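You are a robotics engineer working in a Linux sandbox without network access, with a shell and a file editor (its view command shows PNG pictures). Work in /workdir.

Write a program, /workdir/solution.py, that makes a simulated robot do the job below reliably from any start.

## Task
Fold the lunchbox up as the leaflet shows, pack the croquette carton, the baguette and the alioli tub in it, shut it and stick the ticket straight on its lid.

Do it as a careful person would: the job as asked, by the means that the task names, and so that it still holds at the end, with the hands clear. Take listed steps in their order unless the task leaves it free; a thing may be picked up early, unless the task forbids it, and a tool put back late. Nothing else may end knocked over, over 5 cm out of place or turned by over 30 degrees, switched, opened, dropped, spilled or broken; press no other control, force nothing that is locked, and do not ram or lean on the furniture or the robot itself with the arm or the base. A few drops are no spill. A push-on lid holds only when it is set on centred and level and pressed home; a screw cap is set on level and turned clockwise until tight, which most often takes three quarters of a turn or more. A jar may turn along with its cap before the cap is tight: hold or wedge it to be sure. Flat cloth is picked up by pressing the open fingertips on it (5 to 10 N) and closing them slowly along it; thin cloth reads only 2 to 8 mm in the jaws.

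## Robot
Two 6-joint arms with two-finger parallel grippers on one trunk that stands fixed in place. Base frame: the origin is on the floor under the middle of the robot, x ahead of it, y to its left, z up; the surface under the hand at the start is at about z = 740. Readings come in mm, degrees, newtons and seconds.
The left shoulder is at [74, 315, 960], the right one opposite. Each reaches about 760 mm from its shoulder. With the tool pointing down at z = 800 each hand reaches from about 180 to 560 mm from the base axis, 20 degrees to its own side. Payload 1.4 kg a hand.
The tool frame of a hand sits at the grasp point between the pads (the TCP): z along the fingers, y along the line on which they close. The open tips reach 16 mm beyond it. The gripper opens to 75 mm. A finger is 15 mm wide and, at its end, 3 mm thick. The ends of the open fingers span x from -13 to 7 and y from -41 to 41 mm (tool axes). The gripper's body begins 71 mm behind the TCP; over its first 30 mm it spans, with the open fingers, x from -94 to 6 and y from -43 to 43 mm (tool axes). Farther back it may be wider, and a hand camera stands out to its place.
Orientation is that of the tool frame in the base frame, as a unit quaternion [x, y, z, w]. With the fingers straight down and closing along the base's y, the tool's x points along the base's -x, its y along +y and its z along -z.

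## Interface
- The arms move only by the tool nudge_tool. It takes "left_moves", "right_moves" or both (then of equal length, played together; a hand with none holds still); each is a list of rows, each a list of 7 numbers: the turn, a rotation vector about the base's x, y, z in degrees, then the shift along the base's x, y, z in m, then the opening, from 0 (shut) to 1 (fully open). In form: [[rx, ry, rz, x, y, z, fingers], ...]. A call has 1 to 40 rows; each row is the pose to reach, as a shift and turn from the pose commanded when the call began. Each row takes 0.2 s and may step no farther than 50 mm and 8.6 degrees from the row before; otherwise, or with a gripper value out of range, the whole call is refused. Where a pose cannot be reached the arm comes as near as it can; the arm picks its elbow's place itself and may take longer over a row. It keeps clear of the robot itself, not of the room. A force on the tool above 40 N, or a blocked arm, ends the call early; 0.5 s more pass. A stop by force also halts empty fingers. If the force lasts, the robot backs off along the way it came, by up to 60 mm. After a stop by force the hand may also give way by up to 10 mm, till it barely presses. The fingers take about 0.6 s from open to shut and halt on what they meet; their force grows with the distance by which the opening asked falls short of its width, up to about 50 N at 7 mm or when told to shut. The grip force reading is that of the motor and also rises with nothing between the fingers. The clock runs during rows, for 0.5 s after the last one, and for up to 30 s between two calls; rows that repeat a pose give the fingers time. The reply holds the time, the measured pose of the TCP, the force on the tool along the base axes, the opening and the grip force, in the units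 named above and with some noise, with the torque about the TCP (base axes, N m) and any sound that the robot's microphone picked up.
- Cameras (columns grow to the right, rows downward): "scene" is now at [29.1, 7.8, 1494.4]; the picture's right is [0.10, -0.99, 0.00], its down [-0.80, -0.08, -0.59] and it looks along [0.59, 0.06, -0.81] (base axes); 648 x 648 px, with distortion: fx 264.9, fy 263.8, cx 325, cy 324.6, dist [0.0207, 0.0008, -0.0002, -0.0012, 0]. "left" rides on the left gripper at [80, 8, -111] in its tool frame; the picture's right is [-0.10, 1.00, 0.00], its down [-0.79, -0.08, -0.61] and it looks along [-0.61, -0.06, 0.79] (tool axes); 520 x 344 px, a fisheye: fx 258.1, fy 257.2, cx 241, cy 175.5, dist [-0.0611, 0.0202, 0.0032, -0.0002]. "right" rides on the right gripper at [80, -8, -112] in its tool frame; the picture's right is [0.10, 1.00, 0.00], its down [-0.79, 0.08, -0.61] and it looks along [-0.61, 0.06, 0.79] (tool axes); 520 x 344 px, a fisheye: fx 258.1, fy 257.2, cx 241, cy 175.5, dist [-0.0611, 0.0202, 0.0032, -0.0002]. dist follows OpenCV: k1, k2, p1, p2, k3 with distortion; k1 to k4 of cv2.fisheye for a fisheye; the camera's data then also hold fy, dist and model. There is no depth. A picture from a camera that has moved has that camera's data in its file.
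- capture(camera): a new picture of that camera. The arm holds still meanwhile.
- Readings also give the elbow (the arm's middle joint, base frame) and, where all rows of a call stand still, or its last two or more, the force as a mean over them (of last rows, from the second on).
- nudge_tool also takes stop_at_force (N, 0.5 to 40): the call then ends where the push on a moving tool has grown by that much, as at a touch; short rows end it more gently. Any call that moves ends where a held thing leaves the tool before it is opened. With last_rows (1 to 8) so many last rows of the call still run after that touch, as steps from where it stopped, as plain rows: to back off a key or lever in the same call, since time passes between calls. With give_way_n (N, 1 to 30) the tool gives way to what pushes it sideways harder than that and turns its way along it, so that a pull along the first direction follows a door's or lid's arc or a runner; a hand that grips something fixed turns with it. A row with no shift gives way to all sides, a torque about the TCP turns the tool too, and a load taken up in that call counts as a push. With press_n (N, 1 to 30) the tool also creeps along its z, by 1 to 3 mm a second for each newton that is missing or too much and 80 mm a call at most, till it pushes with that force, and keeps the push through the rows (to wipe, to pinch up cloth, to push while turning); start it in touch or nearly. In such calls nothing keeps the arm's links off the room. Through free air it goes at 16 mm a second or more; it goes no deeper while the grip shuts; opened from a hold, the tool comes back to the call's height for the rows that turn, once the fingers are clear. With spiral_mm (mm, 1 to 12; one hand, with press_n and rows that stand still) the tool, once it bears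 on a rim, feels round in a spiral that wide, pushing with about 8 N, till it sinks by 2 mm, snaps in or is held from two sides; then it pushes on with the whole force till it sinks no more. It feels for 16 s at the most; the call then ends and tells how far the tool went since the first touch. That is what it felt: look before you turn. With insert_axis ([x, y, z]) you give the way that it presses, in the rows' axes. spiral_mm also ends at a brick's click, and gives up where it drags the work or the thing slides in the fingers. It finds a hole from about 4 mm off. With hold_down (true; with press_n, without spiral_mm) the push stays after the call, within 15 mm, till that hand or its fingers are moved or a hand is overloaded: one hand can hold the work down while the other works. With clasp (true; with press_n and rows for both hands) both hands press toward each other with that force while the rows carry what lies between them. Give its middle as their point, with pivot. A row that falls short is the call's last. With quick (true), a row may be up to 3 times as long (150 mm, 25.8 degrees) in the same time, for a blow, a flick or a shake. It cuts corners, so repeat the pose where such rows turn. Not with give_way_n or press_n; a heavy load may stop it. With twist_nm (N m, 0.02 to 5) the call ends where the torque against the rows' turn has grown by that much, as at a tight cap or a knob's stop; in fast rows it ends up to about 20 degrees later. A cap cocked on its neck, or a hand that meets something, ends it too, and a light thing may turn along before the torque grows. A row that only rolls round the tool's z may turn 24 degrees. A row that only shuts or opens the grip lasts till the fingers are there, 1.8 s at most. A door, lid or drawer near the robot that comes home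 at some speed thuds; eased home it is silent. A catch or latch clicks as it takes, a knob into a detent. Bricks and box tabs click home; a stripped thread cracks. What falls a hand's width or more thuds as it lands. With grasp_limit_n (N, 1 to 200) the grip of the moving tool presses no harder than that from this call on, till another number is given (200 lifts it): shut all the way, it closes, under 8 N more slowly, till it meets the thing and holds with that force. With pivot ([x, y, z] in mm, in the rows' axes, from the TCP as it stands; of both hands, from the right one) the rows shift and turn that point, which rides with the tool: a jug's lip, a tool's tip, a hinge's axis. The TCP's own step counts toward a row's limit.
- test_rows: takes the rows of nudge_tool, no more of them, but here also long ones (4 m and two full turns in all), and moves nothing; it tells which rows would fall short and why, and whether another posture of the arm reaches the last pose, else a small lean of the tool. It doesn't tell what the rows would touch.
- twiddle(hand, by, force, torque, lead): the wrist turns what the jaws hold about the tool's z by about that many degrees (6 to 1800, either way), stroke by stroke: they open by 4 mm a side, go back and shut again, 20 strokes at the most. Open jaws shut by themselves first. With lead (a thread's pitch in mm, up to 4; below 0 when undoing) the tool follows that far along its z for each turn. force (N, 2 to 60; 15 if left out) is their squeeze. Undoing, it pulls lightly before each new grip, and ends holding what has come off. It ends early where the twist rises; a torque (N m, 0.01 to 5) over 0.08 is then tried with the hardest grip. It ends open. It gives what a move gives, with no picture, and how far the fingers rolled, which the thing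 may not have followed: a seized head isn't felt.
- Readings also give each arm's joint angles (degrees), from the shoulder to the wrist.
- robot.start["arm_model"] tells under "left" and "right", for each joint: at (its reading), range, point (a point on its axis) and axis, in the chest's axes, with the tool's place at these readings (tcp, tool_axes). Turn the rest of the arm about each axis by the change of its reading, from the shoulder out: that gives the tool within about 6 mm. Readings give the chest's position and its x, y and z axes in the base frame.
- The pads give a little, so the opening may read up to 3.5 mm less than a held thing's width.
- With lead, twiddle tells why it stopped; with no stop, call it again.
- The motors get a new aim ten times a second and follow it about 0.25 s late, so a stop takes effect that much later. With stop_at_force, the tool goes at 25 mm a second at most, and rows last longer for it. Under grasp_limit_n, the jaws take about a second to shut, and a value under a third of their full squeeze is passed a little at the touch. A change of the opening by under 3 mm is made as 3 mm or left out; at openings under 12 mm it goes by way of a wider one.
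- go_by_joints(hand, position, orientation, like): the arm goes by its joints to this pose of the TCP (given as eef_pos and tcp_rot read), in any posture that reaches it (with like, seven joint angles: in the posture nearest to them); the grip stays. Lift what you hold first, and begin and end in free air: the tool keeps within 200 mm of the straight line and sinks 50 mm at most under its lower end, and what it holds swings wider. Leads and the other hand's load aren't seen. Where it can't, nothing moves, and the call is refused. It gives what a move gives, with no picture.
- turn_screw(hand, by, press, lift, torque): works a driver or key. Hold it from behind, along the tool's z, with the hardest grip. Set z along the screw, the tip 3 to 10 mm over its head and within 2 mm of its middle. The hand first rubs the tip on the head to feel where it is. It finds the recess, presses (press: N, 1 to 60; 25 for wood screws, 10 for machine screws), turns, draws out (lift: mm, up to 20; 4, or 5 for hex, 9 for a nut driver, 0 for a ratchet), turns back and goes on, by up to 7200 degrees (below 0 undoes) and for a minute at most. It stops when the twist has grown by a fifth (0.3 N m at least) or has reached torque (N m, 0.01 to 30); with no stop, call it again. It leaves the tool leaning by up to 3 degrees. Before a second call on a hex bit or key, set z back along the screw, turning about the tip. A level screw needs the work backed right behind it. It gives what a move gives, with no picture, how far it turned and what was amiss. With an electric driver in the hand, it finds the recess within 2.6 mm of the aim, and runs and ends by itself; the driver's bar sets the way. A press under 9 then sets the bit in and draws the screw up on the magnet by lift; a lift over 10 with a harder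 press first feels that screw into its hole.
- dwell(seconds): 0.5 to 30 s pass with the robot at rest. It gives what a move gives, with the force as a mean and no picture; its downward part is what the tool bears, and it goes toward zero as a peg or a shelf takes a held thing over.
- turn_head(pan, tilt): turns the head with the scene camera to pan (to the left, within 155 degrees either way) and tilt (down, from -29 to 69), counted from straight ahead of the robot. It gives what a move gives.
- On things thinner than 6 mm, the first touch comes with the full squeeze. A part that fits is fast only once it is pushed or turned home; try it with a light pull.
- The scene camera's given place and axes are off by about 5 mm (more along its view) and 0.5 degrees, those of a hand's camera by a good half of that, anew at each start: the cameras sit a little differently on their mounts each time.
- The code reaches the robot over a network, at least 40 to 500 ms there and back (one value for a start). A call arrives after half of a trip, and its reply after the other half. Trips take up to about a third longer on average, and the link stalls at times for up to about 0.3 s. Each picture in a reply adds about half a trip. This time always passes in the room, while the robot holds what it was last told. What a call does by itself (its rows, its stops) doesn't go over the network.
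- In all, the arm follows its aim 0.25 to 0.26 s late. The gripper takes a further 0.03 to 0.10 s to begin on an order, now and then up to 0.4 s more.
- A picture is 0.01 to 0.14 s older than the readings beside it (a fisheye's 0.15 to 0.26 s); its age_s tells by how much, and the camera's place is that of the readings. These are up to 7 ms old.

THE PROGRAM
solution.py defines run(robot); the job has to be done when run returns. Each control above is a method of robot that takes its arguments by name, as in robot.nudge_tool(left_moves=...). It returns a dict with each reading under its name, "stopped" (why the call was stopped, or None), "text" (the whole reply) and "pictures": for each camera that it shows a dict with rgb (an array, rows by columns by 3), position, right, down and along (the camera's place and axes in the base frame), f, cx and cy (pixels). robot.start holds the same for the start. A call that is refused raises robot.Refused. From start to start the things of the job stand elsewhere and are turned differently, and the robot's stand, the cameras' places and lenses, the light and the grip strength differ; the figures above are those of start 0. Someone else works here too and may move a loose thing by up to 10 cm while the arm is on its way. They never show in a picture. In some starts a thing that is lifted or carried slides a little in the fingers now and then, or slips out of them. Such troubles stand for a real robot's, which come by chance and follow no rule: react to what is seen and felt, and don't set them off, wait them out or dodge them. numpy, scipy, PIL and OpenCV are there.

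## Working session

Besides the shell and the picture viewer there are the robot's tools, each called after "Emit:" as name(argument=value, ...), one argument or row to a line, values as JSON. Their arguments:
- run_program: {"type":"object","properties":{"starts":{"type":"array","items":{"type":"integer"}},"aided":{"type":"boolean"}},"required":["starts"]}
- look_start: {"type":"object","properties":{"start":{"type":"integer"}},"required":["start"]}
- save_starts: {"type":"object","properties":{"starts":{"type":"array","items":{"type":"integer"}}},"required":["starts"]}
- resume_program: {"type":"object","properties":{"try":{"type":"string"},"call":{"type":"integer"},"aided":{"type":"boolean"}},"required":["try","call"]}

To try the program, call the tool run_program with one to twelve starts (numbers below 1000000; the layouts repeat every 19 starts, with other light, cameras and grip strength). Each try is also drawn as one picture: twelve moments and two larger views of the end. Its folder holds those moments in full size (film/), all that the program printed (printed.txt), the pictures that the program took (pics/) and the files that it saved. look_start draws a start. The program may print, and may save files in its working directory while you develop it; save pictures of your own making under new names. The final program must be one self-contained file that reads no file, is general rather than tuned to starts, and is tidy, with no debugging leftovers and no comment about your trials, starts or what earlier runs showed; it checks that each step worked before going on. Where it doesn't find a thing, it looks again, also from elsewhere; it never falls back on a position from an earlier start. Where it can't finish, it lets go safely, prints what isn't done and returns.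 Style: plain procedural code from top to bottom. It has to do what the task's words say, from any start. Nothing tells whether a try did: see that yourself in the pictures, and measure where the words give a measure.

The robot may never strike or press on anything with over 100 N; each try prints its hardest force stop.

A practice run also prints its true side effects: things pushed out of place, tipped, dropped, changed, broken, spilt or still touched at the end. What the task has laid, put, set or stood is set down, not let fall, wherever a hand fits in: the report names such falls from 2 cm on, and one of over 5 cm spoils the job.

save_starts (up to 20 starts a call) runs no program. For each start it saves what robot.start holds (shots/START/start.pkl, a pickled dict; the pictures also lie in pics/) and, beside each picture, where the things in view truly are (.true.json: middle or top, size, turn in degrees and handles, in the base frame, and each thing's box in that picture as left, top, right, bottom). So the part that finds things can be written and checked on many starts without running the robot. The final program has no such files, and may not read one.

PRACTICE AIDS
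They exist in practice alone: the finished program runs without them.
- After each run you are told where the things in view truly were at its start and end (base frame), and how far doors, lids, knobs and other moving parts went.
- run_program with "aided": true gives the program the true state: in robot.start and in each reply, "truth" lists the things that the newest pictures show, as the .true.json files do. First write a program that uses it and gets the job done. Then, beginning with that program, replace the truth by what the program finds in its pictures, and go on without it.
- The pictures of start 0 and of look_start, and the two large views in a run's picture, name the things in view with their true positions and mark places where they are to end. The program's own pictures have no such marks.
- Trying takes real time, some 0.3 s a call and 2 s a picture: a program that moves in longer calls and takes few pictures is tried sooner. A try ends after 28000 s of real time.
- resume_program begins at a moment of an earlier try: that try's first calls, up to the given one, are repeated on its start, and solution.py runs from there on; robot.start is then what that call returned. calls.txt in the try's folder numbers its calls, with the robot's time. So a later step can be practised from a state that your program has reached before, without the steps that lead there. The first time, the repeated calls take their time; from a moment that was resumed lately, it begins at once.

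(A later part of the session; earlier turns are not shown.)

```bash
cd /workdir && cat src/a_motion.py src/c_track.py
```

```text
"""Folds the lunchbox, packs it, shuts it and sticks the ticket on its lid. Units: mm, degrees, newtons."""
import re

import cv2
import numpy as np
from scipy.ndimage import map_coordinates
from scipy.spatial.transform import Rotation

HANDS = ("left", "right")
SIDE = {"left": 1, "right": -1}
OTHER = {"left": "right", "right": "left"}
TABLE = 740.0
UP = np.array([0.0, 0.0, 1.0])
DOWN = np.diag([-1.0, 1.0, -1.0])

# What is known so far: the arms, the cameras, the box with its folds, and the other things.
S = {}


class Trouble(Exception):
    """A step did not go as it should."""


def require(condition, complaint):
    if not condition:
        raise Trouble(complaint)


# ---------------------------------------------------------------- geometry

def vec(*v):
    return np.array(v, float)


def sin(a):
    return np.sin(np.radians(a))


def cos(a):
    return np.cos(np.radians(a))


def norm(v):
    return np.linalg.norm(v, axis=-1)


def unit(v):
    return v / (norm(v)[..., None] + 1e-9)


def rot(v):
    return cv2.Rodrigues(np.radians(np.asarray(v, float)))[0]


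def rotvec(R):
    return np.degrees(Rotation.from_matrix(R).as_rotvec())


def turned(yaw):
    return rot([0, 0, yaw])


def heading(v):
    return np.degrees(np.arctan2(v[1], v[0]))


def wrapped(angle, period=360):
    return (angle + period / 2) % period - period / 2


def cross(a, b):
    return a[..., [1, 2, 0]] * b[..., [2, 0, 1]] - a[..., [2, 0, 1]] * b[..., [1, 2, 0]]


# ---------------------------------------------------------------- the arms

JOINTS = [0, 1, 3, 4, 5, 6]
STIFFNESS = vec(80, 80, 80, 10, 10, 10)
FRICTION = vec(0.4, -0.11, -0.1, 0.25, 0.64, 0.64)
FRICTION_GROWTH = vec(0, 0.00343, 0.00373, 0.0091, 0.0032, 0)
SAG = vec(0, 0.13, 0.15, 0, 0, 0)
FLEX = vec(0, 0.0003, 0.0002, 0.0021, 0.002, 0.01)
TIP = vec(1, 0, 14.5)
PALM = vec(6, 0, -71)

# An arm's calibration: joint offsets, turn and shift of its camera, turn and shift of its shoulder.
USUAL_CALIBRATION = vec(0, 0.85, -0.1, 0, 0, 0, 0, 0, 0, 0, 0, -2.5, 0, -0.8, 0, 0, 0, 0)
CALIBRATION_SPREAD = vec(0.4, 0.4, 0.5, 3, 3, 3, 0.25, 0.25, 0.25, 3, 3, 2.5, 0.4, 0.4, 0.7, 12, 9, 4)


def setup(robot):
    S.update(robot=robot, last=robot.start, clicks=0, braced={}, anchor=None, packed=[], locked=[], folds={}, things={},
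             scene=dict(calibration=np.zeros(6)))
    chest = UP * round(robot.start["chest position"][2])
    for hand in HANDS:
        model, picture = robot.start["arm_model"][hand], robot.start["pictures"][hand]
        S[hand] = dict(at=np.array(model["at"])[JOINTS], limits=np.array(model["range"])[JOINTS],
                       points=np.array(model["point"])[JOINTS] + chest, axes=unit(np.array(model["axis"])[JOINTS]),
                       tcp=model["tcp"] + chest, tool=Rotation.from_matrix(np.array(model["tool_axes"]).T).as_matrix(),
                       calibration=USUAL_CALIBRATION, gap=min(75.0, robot.start[hand + "_finger_gap"]), extra=np.zeros(3), load=None)
        read_joints(hand)
        forget_aim(hand, False)
        p, R = chain(hand, S[hand]["q"])[:2]
        S[hand]["mount"] = (R.T @ (picture["position"] - p), R.T @ camera_axes(picture))


def camera_axes(picture):
    return Rotation.from_matrix(np.c_[picture["right"], picture["down"], picture["along"]]).as_matrix()


def chain(hand, q):
    """The TCP, the tool's axes and the joints' points and axes, as the robot reckons them."""
    arm = S[hand]
    R, t, points, axes = np.eye(3), np.zeros(3), np.empty((6, 3)), np.empty((6, 3))
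    for i in range(6):
        points[i], axes[i] = R @ arm["points"][i] + t, R @ arm["axes"][i]
        R = R @ rot(arm["axes"][i] * (q[i] - arm["at"][i]))
        t = points[i] - R @ arm["points"][i]
    return R @ arm["tcp"] + t, R @ arm["tool"], points, axes


def true_chain(hand, q, calibration=None):
    """The same as they really are, with the point between the fingertips in place of the TCP."""
    c = S[hand]["calibration"] if calibration is None else calibration
    _, R, points, axes = chain(hand, q)
    flex = -FLEX * cross(axes, points[5] + R @ [30, 0, 70] - points)[:, 2]
    p, R, points, axes = chain(hand, q + c[:6] + flex)
    B = rot(c[12:15])
    t = points[0] + c[15:] - B @ points[0]
    return B @ (p + R @ TIP) + t, B @ R, points @ B.T + t, axes @ B.T


def solve(hand, p, R, q, model=true_chain):
    """The joint angles near q for a pose, and by how much they miss it."""
    limits = S[hand]["limits"]
    for _ in range(50):
        now, R_now, points, axes = model(hand, q)
        error = np.r_[p - now, 150 * cv2.Rodrigues(R @ R_now.T)[0].ravel()]
        if norm(error) < 0.02:
            break
        J = np.r_[cross(axes, now - points).T, 150 * axes.T]
        step = np.degrees(np.linalg.solve(J.T @ J + 30 * np.eye(6), J.T @ error))
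        q = np.clip(q + step * min(1, 15 / np.abs(step).max()), limits[:, 0] + 2, limits[:, 1] - 2)
    return q, norm(error)


def read_joints(hand):
    q = np.array(S["last"][hand + "_joint angles"])[JOINTS]
    S[hand]["q"] = solve(hand, np.array(S["last"][hand + "_eef_pos"]), chain(hand, q)[1], q, chain)[0]


def forget_aim(hand, unsure=True):
    S[hand].update(aim=S[hand]["q"], goal=S[hand]["q"], force=np.zeros(6), unsure=unsure)


def tip_pose(hand):
    return true_chain(hand, S[hand]["q"])[:2]


def goal_pose(hand):
    return true_chain(hand, S[hand]["goal"])[:2]


def gap_of(hand):
    return S["last"][hand + "_finger_gap"]


def take(reply):
    S["last"] = reply
    S["clicks"] += sum(line.count("click") for line in reply["text"].split("\n") if line.startswith("heard"))
    for hand in HANDS:
        read_joints(hand)
    return reply


def short_rows(rows):
    """Rows of joint aims, with more put between them where one would be too long."""
    out = [{hand: (S[hand]["aim"], None) for hand in rows[0]}]
    for row in rows:
        before, parts = out[-1], 1
        for hand in row:
            (p0, R0), (p1, R1) = chain(hand, before[hand][0])[:2], chain(hand, row[hand][0])[:2]
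            parts = max(parts, int(norm(p1 - p0) / 46) + 1, int(norm(rotvec(R1 @ R0.T)) / 8.2) + 1)
        for k in np.arange(1, parts + 1) / parts:
            out.append({hand: (before[hand][0] * (1 - k) + q * k, gap) for hand, (q, gap) in row.items()})
    return out[1:]


def aim_anew(hand):
    """Gives the arm a known aim again after a stop, or after a row has fallen short."""
    for shift in (0, 8, 20):
        p, R = chain(hand, S[hand]["q"])[:2]
        p = p + shift * vec(1, SIDE[hand] / 2, 0.5)
        try:
            take(S["robot"].go_by_joints(hand=hand, position=p.tolist(), orientation=Rotation.from_matrix(R).as_quat().tolist()))
        except S["robot"].Refused:
            continue
        forget_aim(hand, False)
        S[hand]["aim"] = solve(hand, p, R, S[hand]["q"], chain)[0]
        return
    forget_aim(hand)


def send(aims, **options):
    """Plays each hand's list of (joint aim, gap). It goes on after a passing jolt, but not after a lasting push or a second jolt."""
    jolts = 0
    rows = [{hand: a[min(i, len(a) - 1)] for hand, a in aims.items()} for i in range(max(map(len, aims.values())))]
    while rows:
        rows, moves = short_rows(rows), {}
        part = rows[:40]
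        for hand in part[0]:
            p0, R0 = chain(hand, S[hand]["aim"])[:2]
            poses = [(*chain(hand, row[hand][0])[:2], row[hand][1]) for row in part]
            moves[hand + "_moves"] = [np.r_[rotvec(R @ R0.T), (p - p0) / 1000, np.clip(gap / 75, 0, 1)].tolist() for p, R, gap in poses]
        reply = take(S["robot"].nudge_tool(**moves, **options))
        for hand in part[0]:
            S[hand]["aim"], S[hand]["gap"] = part[-1][hand]
        if not reply["stopped"]:
            rows = rows[40:]
            for hand in HANDS:
                if hand + " hand out of reach" in reply["text"]:
                    aim_anew(hand)
            continue
        take(S["robot"].dwell(seconds=1))
        jolts += "left the tool" not in reply["text"]
        if jolts > 1 or max(norm(S["last"][hand + "_contact_force"]) for hand in HANDS) > 35:
            for hand in HANDS:
                forget_aim(hand)
            raise Trouble("a hand was stopped on its way")
        row = int(re.search(r"stopped\D*(\d+)", reply["text"]).group(1))
        rows = [{**{hand: (S[hand]["aim"], S[hand]["gap"]) for hand in HANDS}, **r} for r in rows[min(row, len(part)) - 1:]]
        for hand in HANDS:
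            S[hand].update(aim=S[hand]["q"], unsure=True)


def way(p=None, R=None, gap=None, force=(0, 0, 0), torque=(0, 0, 0), lever=0.0, speed=150.0, rows=1):
    """A waypoint for the fingertips. The force is to act so far along the tool's y; None keeps what is."""
    return dict(p=p, R=R, gap=gap, force=vec(*force), torque=vec(*torque), lever=lever, speed=speed, rows=rows)


def trace(hand, ways):
    """The joint angles, gap and wrench for each row along the ways."""
    q, gap, wrench = S[hand]["goal"], S[hand]["gap"], S[hand]["force"]
    p, R = goal_pose(hand)
    steps = []
    for w in ways:
        p1, R1, gap = (old if w[key] is None else w[key] for key, old in (("p", p), ("R", R), ("gap", gap)))
        wrench1 = np.r_[w["force"], cross(w["lever"] * R1[:, 1], w["force"]) + 1000 * w["torque"]]
        turn = rotvec(R1 @ R.T)
        count = int(np.ceil(max(w["rows"], norm(p1 - p) / (0.2 * w["speed"]), norm(turn) / min(6.5, 2 + 0.04 * w["speed"]))))
        for k in np.arange(1, count + 1) / count:
            q, miss = solve(hand, p + (p1 - p) * k, rot(turn * k) @ R, q)
            if miss > 15:
                raise Trouble("a place is out of reach")
            steps.append((q, gap, wrench + (wrench1 - wrench) * k))
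        p, R, wrench = p1, R1, wrench1
    return steps


def push_offset(hand, q, wrench):
    """How far the soft joints have to be aimed beyond q to exert the wrench."""
    p, _, points, axes = true_chain(hand, q)
    return np.degrees((cross(axes, p - points) @ wrench[:3] + axes @ wrench[3:]) / 1000 / STIFFNESS)


def dead_band(hand, q):
    """How far each joint's aim has to lead before the joint moves; it grows with the weight that the joint bears."""
    _, R, points, axes = chain(hand, q)
    levers = points[4] - points
    levers[4] = points[5] + 100 * R[:, 2] - points[4]
    return FRICTION + FRICTION_GROWTH * np.abs(cross(axes, levers)[:, 2])


def compensate(hand, steps):
    before, limits, aims = S[hand]["q"], S[hand]["limits"], []
    for q, gap, wrench in steps:
        push, band = push_offset(hand, q, wrench), dead_band(hand, q)
        side = np.clip((q - before) / 0.06, -1, 1)
        side = np.where((np.abs(push) > 0.5 * band) & (np.abs(q - before) <= 0.15), np.sign(push), side)
        aims.append((np.clip(q + push + side * band - SAG, limits[:, 0] + 0.5, limits[:, 1] - 0.5), gap))
        before = q
    return aims


def move(ways, squeeze=None):
    """Takes each hand along its ways; squeeze limits the grip from now on."""
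    steps = {hand: trace(hand, w) for hand, w in ways.items()}
    aims, S["braced"] = S["braced"], {}
    for hand in steps:
        aims[hand] = compensate(hand, steps[hand])
        S[hand]["goal"], _, S[hand]["force"] = steps[hand][-1]
    send(aims, **({"grasp_limit_n": squeeze} if squeeze else {}))
    for hand in steps:
        if S[hand]["unsure"] and ways[hand][-1].get("free"):
            aim_anew(hand)


def go(hand, *ways, squeeze=None):
    move({hand: ways}, squeeze)


def settle(hand, tolerance=1.0):
    """Corrects the aim until the fingertips are at their goal."""
    arm = S[hand]
    for _ in range(4):
        if norm(tip_pose(hand)[0] - goal_pose(hand)[0]) <= tolerance:
            return
        error, lead, band = arm["goal"] - arm["q"], arm["aim"] - arm["q"], dead_band(hand, arm["q"])
        pulling = (np.sign(lead) == np.sign(error)) & (np.abs(lead) > 0.6 * band)
        aim = np.where(pulling, arm["aim"] + error, arm["goal"] + 0.9 * np.sign(error) * band - SAG)
        send({hand: [(np.where(np.abs(error) > 0.07, aim, arm["q"] + 0.5 * lead), arm["gap"])]})


def relax(hand):
    """Takes all push off the hand where it stands."""
    S[hand].update(goal=S[hand]["q"], force=np.zeros(6))
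    send({hand: [(S[hand]["q"], S[hand]["gap"])] * 2})


def brace(hand, point, force=(0, 0, 0), torque=(0, 0, 0)):
    """Has the hand bear this load as well, from the other hand's next move on."""
    arm, force = S[hand], vec(*force)
    wrench = arm["force"] + np.r_[force, cross(point - goal_pose(hand)[0], force) + 1000 * vec(*torque)]
    S["braced"] = {hand: [(arm["goal"] + push_offset(hand, arm["goal"], wrench) - SAG, arm["gap"])]}


def follow(hand, *ways, limit=5.0, stride=12.0, braced=False):
    """Goes along the ways in short calls, and after each adds the push that it takes to keep the fingertips on them."""
    arm = S[hand]
    extra = arm["extra"] * np.any(arm["force"])
    for w in ways:
        (p0, R0), gap0, force0 = goal_pose(hand), arm["gap"], arm["force"][:3] - extra
        turn = rotvec(w["R"] @ R0.T)
        count = int(np.ceil(max(1, (norm(w["p"] - p0) + abs(w["gap"] - gap0) / 2) / stride)))
        for k in np.arange(1, count + 1) / count:
            part = dict(w, p=p0 + (w["p"] - p0) * k, R=rot(turn * k) @ R0, gap=gap0 + (w["gap"] - gap0) * k,
                        force=force0 + (w["force"] - force0) * k + extra)
            if braced:
                brace(OTHER[hand], part["p"], -part["force"])
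            go(hand, part, dict(part, rows=1))
            p, _, points, axes = true_chain(hand, arm["q"])
            levers = cross(axes, p - points)
            extra = extra + 0.7 * np.linalg.solve(levers.T @ (levers / STIFFNESS[:, None]) / 1000, part["p"] - p)
            arm["extra"] = extra = unit(extra) * min(limit, norm(extra))


def bearing(hand, p):
    return heading(S[hand]["points"][0] - p) % 360


def attitude(camera, swing=0.0, tilt=0.0):
    """The tool with its camera toward that azimuth, swung toward the camera and tilted toward a finger."""
    return turned(camera - 180) @ rot([tilt, 0, 0]) @ rot([0, -swing, 0]) @ DOWN


def wrist_turn(hand, p, R):
    return wrapped(heading(cross(UP, R[:, 1])) - bearing(hand, p))


def posture(hand, p, R):
    """The joint angles for a pose that is well within reach, or None."""
    q, miss = solve(hand, p, R, vec(bearing(hand, p) - 180, 30, 90, 20, 90, -wrist_turn(hand, p, R)))
    return q if miss < 1 and q[2] > 28 and abs(q[3]) < 80 and abs(q[5]) < 111 else None


def hover(hand, p, R=None, gap=None, speed=250):
    """A way to p in free air, with the tool leant toward the shoulder as far as it takes to get there."""
    R = goal_pose(hand)[1] if R is None else R
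    axis = unit(cross(UP, S[hand]["points"][0] - p))
    lean = next((a for a in range(0, 61, 4) if posture(hand, p, rot(a * axis) @ R) is not None), 0)
    return dict(way(p, rot(lean * axis) @ R, gap, speed=speed), free=p[2] > TABLE + 95)


def travel(hand, p, R, gap=None, speed=220):
    """Ways through free air that turn the wrist the way round that its range allows."""
    p0, R0 = goal_pose(hand)
    turn0, turn1 = wrist_turn(hand, p0, R0), wrist_turn(hand, p, R)
    lean0, lean1 = attitude(bearing(hand, p0) + turn0).T @ R0, attitude(bearing(hand, p) + turn1).T @ R
    ways = []
    for k in (0.25, 0.5, 0.75, 1):
        between = p0 + (p - p0) * k
        upright = attitude(bearing(hand, between) + turn0 + (turn1 - turn0) * k)
        ways.append(hover(hand, between, upright @ rot(k * rotvec(lean1 @ lean0.T)) @ lean0, gap, speed))
    return ways


def above(p, height):
    return vec(p[0], p[1], TABLE + height)


def lift(hand, height=130):
    p = goal_pose(hand)[0]
    go(hand, way(p + 15 * UP, speed=50), hover(hand, above(p, height)))


def park(*hands):
    """Takes the hands up and aside, out of the scene camera's view of the table, and opens those that are empty."""
    ways = {}
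    for hand in hands:
        p, home = goal_pose(hand)[0], vec(250, SIDE[hand] * 430, 980)
        if norm(p - home) > 5:
            ways[hand] = [hover(hand, above(p, max(p[2] - TABLE, 160))), way(home, attitude(180, 5), speed=250),
                          dict(way(gap=None if S[hand]["load"] else 75, rows=2), free=True)]
    if ways:
        move(ways, 200)


# ---------------------------------------------------------------- following the lunchbox

def add_rays(view):
    """Gives a view a grid of rays around the lunchbox, with how card-like it is along each and how its light steps between them."""
    eye, axes = view["pose"]
    step = 0.4 if view["camera"] == "scene" else 1.3
    a, b = np.mgrid[-60:60:step, -60:60:step]
    angle = np.hypot(a, b) + 1e-9
    rays = np.stack([a / angle * sin(angle), b / angle * sin(angle), cos(angle)], -1) @ axes.T
    used = norm(cross(rays, at(50, 0, 0) - eye)) < 320
    used[used] = sample(view["hidden"], project(view, eye + 500 * rays[used]), 1) == 0
    rays, index = rays[used], np.cumsum(used).reshape(used.shape) - 1
    pairs = np.concatenate([np.stack([i[:-1], i[1:]])[:, u[:-1] & u[1:]] for i, u in ((index, used), (index.T, used.T))], 1)
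    tone, light = (sample(view[key], project(view, eye + 500 * rays)) for key in ("tone", "light"))
    on_card = first_hit(panel_frames(S["box"], S["folds"]), eye, rays)[1] >= 0
    least = np.clip(np.percentile(np.r_[tone[on_card], 0.24], 70) - 0.07, 0.145, 0.22)
    return dict(view, rays=rays, lights=light, pairs=pairs, cardness=np.clip((tone - least) / 0.04, -1, 1),
                contrast=np.minimum(np.abs(light[pairs[0]] - light[pairs[1]]) / 0.6, 1) - 0.2)


def misfit(views, box, folds):
    """Low when the panels cover all that is card, are evenly lit, and end where the light steps."""
    frames, total = panel_frames(box, folds), 0
    for view in views:
        panel = first_hit(frames, view["pose"][0], view["rays"])[1]
        total -= view["contrast"][np.not_equal(*panel[view["pairs"]])].sum()
        panel, light, cardness = (a[panel >= 0] for a in (panel, view["lights"], view["cardness"]))
        mean = np.bincount(panel, light, 1) / (np.bincount(panel, None, 1) + 1e-9)
        total += (0.75 * np.minimum(np.abs(light - mean[panel]), 0.4) - 0.06 - cardness).sum()
    return total


def place_roughly(views):
    steps = np.r_[np.eye(3), -np.eye(3)] * (1, 1, 0.4)
    least = misfit(views, S["box"], S["folds"])
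    for size in (10, 4):
        for _ in range(12):
            scores = [misfit(views, S["box"] + size * step, S["folds"]) for step in steps]
            if min(scores) > least - 10:
                break
            least, S["box"] = min(scores), S["box"] + size * steps[np.argmin(scores)]


def fold_roughly(views, name):
    def score(angle):
        return misfit(views, S["box"], {**S["folds"], name: angle}) + 0.05 * abs(angle - fold(name))

    top = 45 if name == "base" else 109 if name.endswith(("ear", "wing", "tuck", "inner")) else 91
    bottom = -18 if name == "lid" else 0
    angle = min((fold(name), *range(bottom, top, 6)), key=score)
    S["folds"][name] = min(np.clip(angle + vec(0, -2, 2), bottom, top), key=score)


def fit_box(views, names):
    """Fits the place and the folds to the box's outline, and tells which share of that outline is found."""
    def state(x):
        return box + x[:3], {**folds, **{name: folds[name] + change for name, change in zip(folds, x[3:])}}

    def poses(x):
        return [(p + R @ c[3:], R @ rot(c[:3])) for (p, R), c in zip((v["pose"] for v in views), x[3 + len(folds):].reshape(-1, 6))]

    def errors(x):
        points = box_rims(panel_frames(*state(x)))
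        return np.concatenate([box_errors(v, pose, points, m) * v["sharpness"] for v, pose, m in zip(views, poses(x), matches)])

    box, folds = S["box"], S["folds"]
    spread = np.concatenate([(10, 10, 5), [6 if name in names else 0.01 if name in S["locked"] else 2 for name in folds],
                             *[np.repeat((0.02, 0.2) if v["camera"] == "scene" else (0.25, 0.8), 3) for v in views]])
    x = np.zeros(len(spread))
    for v in views:
        v["sharpness"] = 1 if v["camera"] == "scene" else 0.4
    for reach in (3, 2, 1.5):
        matches = [match_box(v, pose, panel_frames(*state(x)), reach / v["sharpness"]) for v, pose in zip(views, poses(x))]
        x = improve(errors, x, spread, 0.5)
    S["box"], S["folds"] = state(x)
    return (np.abs(errors(x)) < 1).sum() / (20 + sum(m["shown"] for m in matches))


def take_views():
    take(S["robot"].dwell(seconds=0.5))
    return [snap(camera) for camera in ("scene", *HANDS) if camera == "scene" or norm(S[camera]["force"][:3]) < 4]


def fit_views(views, names, rounds):
    """Fits the place and the named folds to the views, and tells which share of the outline is found."""
    views = [add_rays(view) for view in views]
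    for count in range(rounds + 1):
        if count:
            place_roughly(views)
        for name in names:
            fold_roughly(views, name)
    return fit_box(views, names)


def accept(share):
    probe("share", round(share, 2))
    require(share > 0.55, "the lunchbox is not where and as it should be")
    S["seen"] = (S["box"], dict(S["folds"]))


def look(*names, leeway=25):
    """Sees where the lunchbox is and how far the named panels are folded. Half folded, it may tip back unless it is held down."""
    before = S["box"]
    tipping = fold("back") > 15 and fold("right outer") < 80 and all(S[hand]["force"][2] > -4 for hand in HANDS)
    accept(fit_views(take_views(), ("base",) * int(tipping) + names, 1))
    require(norm(S["box"] - before) < leeway, "the lunchbox has moved")


def survey():
    """Looks for the lunchbox afresh, as it was last seen, as it was last folded or tipped back, and from three sides at its folds."""
    names = [name for name in PANELS if name in S["folds"] and name not in S["locked"]]
    box, seen = S["seen"][0], {**S["folds"], **{name: S["seen"][1].get(name, 0.0) for name in names}}
    guesses = [seen, {**S["folds"], **{name: 0.55 * fold(name) for name in names if fold(name) > seen[name] + 10}}]
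    if fold("back") > 15 and not S["locked"]:
        guesses += [dict(guesses[1], base=base, back=back) for base, back in ((0, 40), (36, 36), (38, 80))]
    view, fits = snap("scene"), []
    for S["folds"] in guesses:
        S["box"] = box
        fits.append((*search_box(view, 160, 45), S["folds"]))
    fits.sort(key=lambda fit: -fit[0])
    S["box"] = fits[0][1]
    move({hand: [hover(hand, at(-50, SIDE[hand] * 240, 240), attitude(180 - 35 * SIDE[hand], 5))] for hand in HANDS})
    views, best = take_views(), (0, box, seen)
    for _, S["box"], S["folds"] in fits:
        if best[0] < 0.8:
            best = max(best, (fit_views(views, [name for name in PANELS if name in names or name == "base" and fold(name) > 5], 2), S["box"], S["folds"]), key=lambda fit: fit[0])
            probe("guess", _, best[0])
    share, S["box"], S["folds"] = best
    accept(share)


# ---------------------------------------------------------------- finding the other things

# What sets each off from its ground, how high its outline lies, how square that outline is, and how well it has to match.
LOOKS = {"baguette": ("crust", 11, 2.6, 0.55), "croquette carton": ("white", 32, 20, 0.89), "alioli tub": ("white", 43, 2, 0.89),
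         "ticket": ("white", 75, 20, 0.89)}


def slopes(image):
    return np.array(np.gradient(cv2.GaussianBlur(np.float32(image), (0, 0), 1)))


def match_thing(view, name, middle, reach, yaws, step, raised=0.0):
    """The place within reach where the picture's slopes follow the thing's outline best, and how well (over 1 is good)."""
    (key, height, power, least), size = LOOKS[name], SIZES[name]
    low, margin = middle[:2] - reach - 72, int(72 / step)
    plan, clear = plan_view(view, key, low, middle[:2] + reach + 73, height + raised, step)
    clear = cv2.erode(clear, np.ones((3, 3)))
    field = slopes(plan) / step
    field *= clear / np.hypot(np.hypot(*field), 0.015)
    cells, best = step * np.moveaxis(np.mgrid[-margin:margin + 1, -margin:margin + 1], 0, -1), (-1, middle)
    for yaw in yaws:
        radius = (np.abs(cells @ turned(yaw)[:2, :2] / size[:2] * 2) ** power).sum(-1) ** (1 / power)
        outline = slopes(np.clip(0.5 + (1 - radius) * size[1] / 2 / step, 0, 1))
        weight = np.hypot(*outline)
        score = sum(cv2.matchTemplate(f, o, cv2.TM_CCORR) for f, o in zip(field, outline))
        score /= least * (0.8 * cv2.matchTemplate(clear, weight, cv2.TM_CCORR) + 0.2 * weight.sum())
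        if score.max() > best[0]:
            best = (score.max(), vec(*(low + step * (margin + np.array(np.unravel_index(score.argmax(), score.shape)))), yaw))
    return best


def find_thing(view, name, middle, reach, turn, raised=0.0):
    turns = np.zeros(1) if name == "alioli tub" else np.linspace(-1, 1, 31)
    place = match_thing(view, name, middle, reach, middle[2] + turn * turns, 2, raised)[1]
    score, place = match_thing(view, name, place, 4, place[2] + 5 * turns[::2], 1, raised)
    probe("match", view["camera"][0], name[:3], "%.2f" % score, place)
    return score, place


def note_thing(name, place):
    if name == "ticket":
        place = vec(*place[:2], wrapped(place[2], 180))
        S["things"]["feeder"] = place + 43 * vec(cos(place[2]), sin(place[2]), 0)
    S["things"][name] = place


def find_things(*names):
    """Looks for the things from the head; for one that is not seen, a hand goes to look from other places."""
    park(*HANDS)
    view = snap("scene")
    for name in names:
        hand = "right" if name == "ticket" else "left"
        middle = vec(500, 300 * SIDE[hand], 0)
        score, place = find_thing(view, name, middle, 320, 90)
        for x, y in ((330, 230), (330, 450), (520, 400), (520, 180), (400, 0)):
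            if score > 1:
                break
            lookout = vec(x, y * SIDE[hand], 0)
            go(hand, hover(hand, above(lookout, 240), attitude(180, -10)), way(rows=3))
            score, place = find_thing(snap("scene"), name, (middle + lookout) / 2, 320, 90)
            if score <= 1:
                score, place = find_thing(snap(hand), name, lookout + (60, 0, 0), 160, 90)
        require(score > 1, "the " + name + " was not found")
        note_thing(name, place)


def spot(hand, name):
    """Looks at the thing once more from close by, just before the hand takes it."""
    before = S["things"][name]
    take(S["robot"].dwell(seconds=0.5))
    for camera in (hand, "scene"):
        score, place = find_thing(snap(camera), name, before, 20, 12)
        if score > 1 and norm(place - before) < 16:
            return note_thing(name, place)
        if score > 0.6 and norm(place - before) < 8:
            return None
    raise Trouble("the " + name + " has moved")
```

```bash
cd /workdir && cat src/e_pack.py src/h_run.py src/g_ticket.py
```

```text
# ---------------------------------------------------------------- the food

# The squeeze that each bears, how high the fingertips take it, its place in the box, and the hand's lean there.
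FOODS = {"baguette": dict(squeeze=3.5, height=9, place=(32, -16), lean=17),
         "croquette carton": dict(squeeze=7, height=21, place=(-15, -30), lean=2),
         "alioli tub": dict(squeeze=7, height=30, place=(-14, 59), lean=5)}


def from_shoulder(p):
    return norm(p[:2] - S["left"]["points"][0][:2])


def others_on_table(name):
    return [other for other in FOODS if other != name and other not in S["packed"]]


def fits(name, p, R, gap):
    """Whether the left hand gets there without touching the robot, the lunchbox or other food."""
    cloud = (np.concatenate(hand_shapes(gap)) - TIP) @ R.T + p
    rims = box_rims(panel_frames(S["box"], S["folds"]))
    return (posture("left", p, R) is not None and posture("left", p - 45 * R[:, 2] + 25 * UP, R) is not None
            and np.all((cloud[:, 0] > 200) | (cloud[:, 2] > 875)) and cloud[:, 2].min() > TABLE
            and np.all(norm(rims[rims[:, 2] > TABLE + 8, None] - cloud) > 10)
            and all(distance_to(other, cloud) > 3 for other in others_on_table(name)))


def grasp_pose(name, bottom, camera, swing, lean=0):
    R = attitude(camera, swing, lean)
    return bottom + (FOODS[name]["height"] + 4 * sin(swing)) * UP - 9 * sin(swing) * vec(cos(camera), sin(camera), 0), R


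def plan_grasp(name):
    """The azimuth, swing and gap with which the left hand can take the food, or None."""
    p, yaw = above(S["things"][name], 0), S["things"][name][2]
    turns = [0, -30, 30, -60, 60, -90, 90] if name == "alioli tub" else sorted((wrapped(yaw + k - bearing("left", p)) for k in (0, 180)), key=abs)
    for gap in (75, SIZES[name][1] + 14):
        for swing in (*range(12, 55, 6), 0):
            for turn in turns:
                if fits(name, *grasp_pose(name, p, bearing("left", p) + turn, swing), gap):
                    return bearing("left", p) + turn, swing, gap
    return None


def pull_nearer(name):
    """Hooks two fingertips behind the food and draws it toward the shoulder; False if they cannot get there."""
    p, yaw = above(S["things"][name], 14), S["things"][name][2]
    camera = bearing("left", p) + (0 if name == "alioli tub" else wrapped(yaw + 90 - bearing("left", p), 180))
    pull = vec(cos(camera), sin(camera), 0)
    behind = p - (SIZES[name][1] / 2 + 32) * pull
    swing = next((a for a in range(24, 55, 3) if fits(name, behind, attitude(camera, a), 45)), None)
    if swing is None or from_shoulder(p) < 470:
        return False
    R = attitude(camera, swing)
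    go("left", *travel("left", above(behind + 50 * pull, 130), R, 45), hover("left", behind + 45 * UP, R, speed=100), squeeze=200)
    spot("left", name)
    settle("left")
    go("left", way(behind, R, speed=40))
    settle("left")
    probe("behind", "left")
    goal = behind + (from_shoulder(p) - 425) * vec(cos(bearing("left", p)), sin(bearing("left", p)), 0)
    R = attitude(camera, 24)
    go("left", *[hover("left", p, R, speed=45) for p in np.linspace(behind, goal, 5)[1:]])
    probe("pulled", "left")
    go("left", hover("left", goal - 8 * pull + 30 * UP, R, speed=60), hover("left", above(goal, 130), R))
    return True


def shut_gently(name):
    for _ in range(7):
        before = gap_of("left")
        go("left", way(gap=0, rows=4), squeeze=FOODS[name]["squeeze"])
        if before - gap_of("left") < 1:
            return


def holds(name):
    return gap_of("left") > 0.55 * SIZES[name][1]


def pick(name, may_clear=True):
    """Takes the food up in the left hand and tells the hand's swing."""
    for _ in range(4):
        find_things(name, *others_on_table(name))
        plan = plan_grasp(name)
        if plan:
            break
        if not pull_nearer(name):
            require(may_clear and others_on_table(name), "the " + name + " is out of reach")
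            set_aside(min(others_on_table(name), key=lambda other: distance_to(other, above(S["things"][name], 0))), False)
    require(plan, "the " + name + " is out of reach")
    camera, swing, gap = plan
    p, R = grasp_pose(name, above(S["things"][name], 0), camera, swing)
    go("left", *travel("left", above(p - 60 * R[:, 2], 140), R, gap), way(p - 45 * R[:, 2] + 30 * UP, R), squeeze=200)
    yaw = S["things"][name][2]
    spot("left", name)
    for back, speed in ((35, 60), (18, 40), (0, 30)):
        p, R = grasp_pose(name, above(S["things"][name], 0), camera + wrapped(S["things"][name][2] - yaw, 180), swing)
        go("left", way(p - back * R[:, 2], R, speed=speed))
        spot("left", name)
        settle("left")
    shut_gently(name)
    probe("gripped", "left")
    require(holds(name), "the fingers missed the " + name)
    S["left"].update(load=name, swing=swing)
    go("left", way(p + 25 * UP, speed=40), hover("left", p + 55 * UP - 25 * R[:, 2] * (1, 1, 0), R, speed=80))
    probe("lifted", "left")
    return swing


def carry(p, R):
    go("left", *travel("left", p, R, speed=130))
    require(holds(S["left"]["load"]), "the " + S["left"]["load"] + " slipped out of the fingers")


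def set_down(p, R):
    settle("left")
    probe("above", "left")
    follow("left", way(p + UP, R, 0, speed=30), limit=2, stride=18)
    probe("down", "left")
    S["left"]["load"] = None
    go("left", way(gap=gap_of("left") + 6, rows=3), squeeze=200)
    go("left", way(p - 25 * R[:, 2], speed=30), way(p - 75 * R[:, 2], speed=80), way(above(p - 75 * R[:, 2], 130)))
    probe("left", "left")


def footprint():
    """The rims of the blank all along its way from where it lies to where it is folded."""
    boxes = [*np.linspace(S["box"], vec(325, 0, 0) + S["station"], 12), *np.linspace(vec(325, 0, 0), vec(405, 0, 0), 4) + S["station"]]
    return np.concatenate([box_rims(panel_frames(box, {"back": 35 * (k > 12)})) for k, box in enumerate(boxes)])


def put_on_table():
    """Sets the held food down on a free place near the left arm."""
    name, swing = S["left"]["load"], S["left"]["swing"]
    rims = box_rims(panel_frames(S["box"], S["folds"])) if fold("left outer") > 70 else footprint()
    best = (-1, None)
    for y in range(240, 461, 20):
        for x in range(500, 319, -30):
            outline = block(-SIZES[name] / 2, SIZES[name] / 2, 9) + vec(x, y, TABLE + 20)
            S["things"][name] = vec(x, y, 0)
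            room = min([35, distance_to(name, rims)] + [distance_to(other, outline) for other in others_on_table(name)])
            if room > best[0] and fits(name, *grasp_pose(name, vec(x, y, TABLE), 180, swing), 75):
                best = (room, vec(x, y, 0))
    require(best[0] > 0, "there is no room for the " + name)
    S["things"][name] = best[1]
    p, R = grasp_pose(name, above(best[1], 0), 180, swing)
    carry(above(p, goal_pose("left")[0][2] - TABLE), R)
    set_down(p, R)


def set_aside(name, may_clear=True):
    pick(name, may_clear)
    put_on_table()


def in_the_way():
    rims = footprint()
    return sorted((name for name in FOODS if distance_to(name, rims) < 28), key=lambda name: from_shoulder(S["things"][name]))


def clear_table():
    """Chooses where to fold, clear of the robot and the feeder, and moves the food that lies there."""
    find_things(*LOOKS)
    offsets = [(true_chain(hand, q)[0] - chain(hand, q)[0])[0] for hand in HANDS for q in [posture(hand, vec(350, 0, 760), attitude(180))]]
    for y in range(0, 41, 10):
        S["station"] = vec(max(offsets[0] - 2, offsets[1] - 10, -5), y, 0)
        if distance_to("feeder", box_rims(panel_frames(vec(400, 0, 0) + S["station"], {}))) > 40:
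            break
    probe("station", S["station"], offsets)
    for _ in range(5):
        if in_the_way():
            set_aside(in_the_way()[0])
            find_things(*FOODS)


def pack(name):
    swing = pick(name)
    if swing > 30:
        put_on_table()
        swing = pick(name)
    go("left", hover("left", above(goal_pose("left")[0], 100), speed=100))
    carry(at(-15, 215, 110), held(90, swing))
    look()
    p, R = grasp_pose(name, at(*FOODS[name]["place"], 3), S["box"][2] + 90, swing, FOODS[name]["lean"])
    carry(above(p, 110), R)
    go("left", way(p + 68 * UP, speed=80))
    set_down(p, R)
    go("left", way(at(-20, 200, 150)))
    look()


def is_packed(name):
    place = vec(*at(*FOODS[name]["place"], 0)[:2], S["box"][2] + 90)
    if name not in S["packed"] and find_thing(snap("scene"), name, place, 24, 15, 3)[0] > 1:
        S["packed"].append(name)
    return name in S["packed"]


# ---------------------------------------------------------------- the job

# What is to be done, the step that does it with its argument, and how to tell that it is done.
STEPS = [("find the lunchbox", calibrate_scene, (), lambda: "seen" in S),
         *[("calibrate the " + hand + " arm", calibrate_arm, (hand,), lambda hand: "calibrated" in S[hand]) for hand in HANDS],
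         ("make room", clear_table, (), lambda: "station" in S and not in_the_way()),
         *[("fold the " + hand + " back ear", fold_back_ear, (hand,), lambda hand: fold(hand + " back ear") > 78) for hand in HANDS],
         ("crease the back wall", crease_back_wall, (), lambda: fold("back") > 26),
         ("crease the front wall", crease_front_wall, (), lambda: fold("front") > 60),
         *[("fold the " + hand + " front ear", fold_front_ear, (hand,), lambda hand: fold(hand + " front ear") > 75) for hand in HANDS[::-1]],
         *[("crease the " + hand + " side", crease_side, (hand,), lambda hand: fold(hand + " outer") + curl_of(hand) / 3 > 22) for hand in HANDS],
         ("close the right side", close_right_side, (), lambda: latched("right")),
         ("close the left side", close_left_side, (), lambda: latched("left")),
         *[("pack the " + name, pack, (name,), is_packed) for name in FOODS],
         ("fold the lid's flaps", crease_lid_flaps, (), lambda: min(fold("left wing"), fold("right wing"), fold("tuck")) > 62),
         ("crease the lid", crease_lid, (), lambda: lid_lean() > 33),
         ("shut the lid", shut_lid, (), lambda: lid_lean() > 84),
         ("stick the ticket on", stick_ticket, (), is_stuck)]


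def withdraw():
    """Sets held food down, lets go of the lunchbox and takes both hands clear."""
    S.update(braced={}, anchor=None)
    for hand in HANDS:
        relax(hand)
    if S["left"]["load"] and holds(S["left"]["load"]):
        lift("left", 110)
        put_on_table()
    S["left"]["load"] = None
    for hand in sorted(HANDS, key=lambda hand: -tip_pose(hand)[0][2]):
        if not S[hand]["load"]:
            go(hand, way(tip_pose(hand)[0] + 2 * UP, gap=min(75, gap_of(hand) + 25), rows=3), squeeze=200)
        lift(hand, max(130, tip_pose(hand)[0][2] - TABLE + 30))
    park(*HANDS)


def perform(task, step, arguments, done):
    """Tries a step up to four times, each time after a new look at everything, and tells whether it is done."""
    for attempt in range(4):
        S["attempt"] = attempt
        try:
            if attempt:
                withdraw()
                survey()
            if not done(*arguments):
                step(*arguments)
            if done(*arguments):
                return True
            print(task + ": it did not take")
        except (Trouble, S["robot"].Refused) as trouble:
            print(task + ":", trouble)
    return False


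def run(robot):
    setup(robot)
    for number, step in enumerate(STEPS):
        if not perform(*step):
            print("Not done:", ", ".join(task for task, *_ in STEPS[number:]))
            break
    try:
        withdraw()
    except (Trouble, robot.Refused) as trouble:
        print("The hands could not be taken clear:", trouble)


# ---------------------------------------------------------------- the ticket

def at_ticket_end(back=0.0, height=0.0, lean=57, **options):
    """A way for the right hand to the end of the ticket that stands out from the feeder."""
    yaw = S["things"]["ticket"][2]
    R = attitude(yaw + 90, -22, lean)
    return way(above(S["things"]["ticket"], 75 + height) + turned(yaw) @ vec(-26, 0, 0) - back * R[:, 2], R, **options)


def take_ticket():
    find_things("ticket")
    require(norm((S["things"]["ticket"] - S["box"])[:2]) > 130, "the ticket is no longer on its feeder")
    w = at_ticket_end(30, 90, 25)
    go("right", *travel("right", w["p"], w["R"], 44), at_ticket_end(35, 20, 50), squeeze=200)
    spot("right", "ticket")
    for w in (at_ticket_end(25, 0, 52, speed=80), at_ticket_end(speed=40)):
        go("right", w)
        settle("right")
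    go("right", way(gap=0, rows=5))
    probe("gripped", "right")
    S["right"]["load"] = "ticket"
    go("right", at_ticket_end(0, 20, speed=30), at_ticket_end(-5, 38, speed=30), at_ticket_end(-5, 80, speed=30))
    probe("peeled", "right")


def dab(u, press):
    p = at(u, -20, 66.5)
    go("left", way(p + 22 * UP, held(90, 30), 18, speed=80), way(p + 5 * UP, speed=50), way(p, speed=20),
       way(force=-press * UP, rows=3), way(force=-press * UP, rows=3))
    probe("dab", "left")


def end_dab():
    go("left", way(rows=2), way(goal_pose("left")[0] + 20 * UP, speed=40))


def ticket_in_hand():
    """How far the ticket that droops from the right hand lies to the side of the fingertips, and how far it is turned."""
    view, p, level = snap("scene"), tip_pose("right")[0], rot(along(0, -34, 0))
    if find_thing(view, "ticket", S["things"]["ticket"], 20, 15)[0] > 1:
        S["right"]["load"] = None
        raise Trouble("the ticket did not come off the feeder")
    view["pose"] = (p + level @ (view["pose"][0] - p), level @ view["pose"][1])
    score, place = find_thing(view, "ticket", vec(*(p + along(20, 0, 0))[:2], S["box"][2]), 16, 25, p[2] - TABLE - 75)
    turn = place[2] - S["box"][2]
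    return ((above(place, 0) - p) @ turned(place[2])[:, 1], turn) if score > 0.7 else (0, 0)


def stick_ticket():
    if not S["right"]["load"]:
        take_ticket()
    go("left", *travel("left", at(5, 120, 190), held(100, 50), 75), squeeze=200)
    go("right", way(at(-15, -20, 160), held(90, -22, 57), speed=120))
    look()
    aside, turn = ticket_in_hand()
    v = -20 - aside
    for height, u in ((130, -18), (112, -18), (100, -18), (90, -20), (80, -22), (73, -23)):
        go("right", way(at(u, v, height), held(90 - turn, -22, 57), speed=30))
        settle("right")
        probe("lower", "right")
    go("left", way(at(22, 10, 130), held(90, 30), 22))
    dab(22, 5)
    S["right"]["load"] = None
    go("right", way(goal_pose("right")[0] + along(2, 0, 6), gap=15, rows=3), way(at(-32, v, 79), speed=25), way(at(-50, v - 10, 79), speed=25))
    probe("back", "right")
    go("right", way(at(-45, -170, 150), held(130, -10, 30)))
    for u in (2, -18, -24):
        end_dab()
        dab(u, 6)
    end_dab()
    go("left", way(at(0, 30, 130)), way(at(-20, 120, 170)))
    look("lid")


def is_stuck():
    score, place = find_thing(snap("scene"), "ticket", S["box"], 60, 30, -10)
    return score > 1 and abs(place[2] - S["box"][2]) < 10
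```

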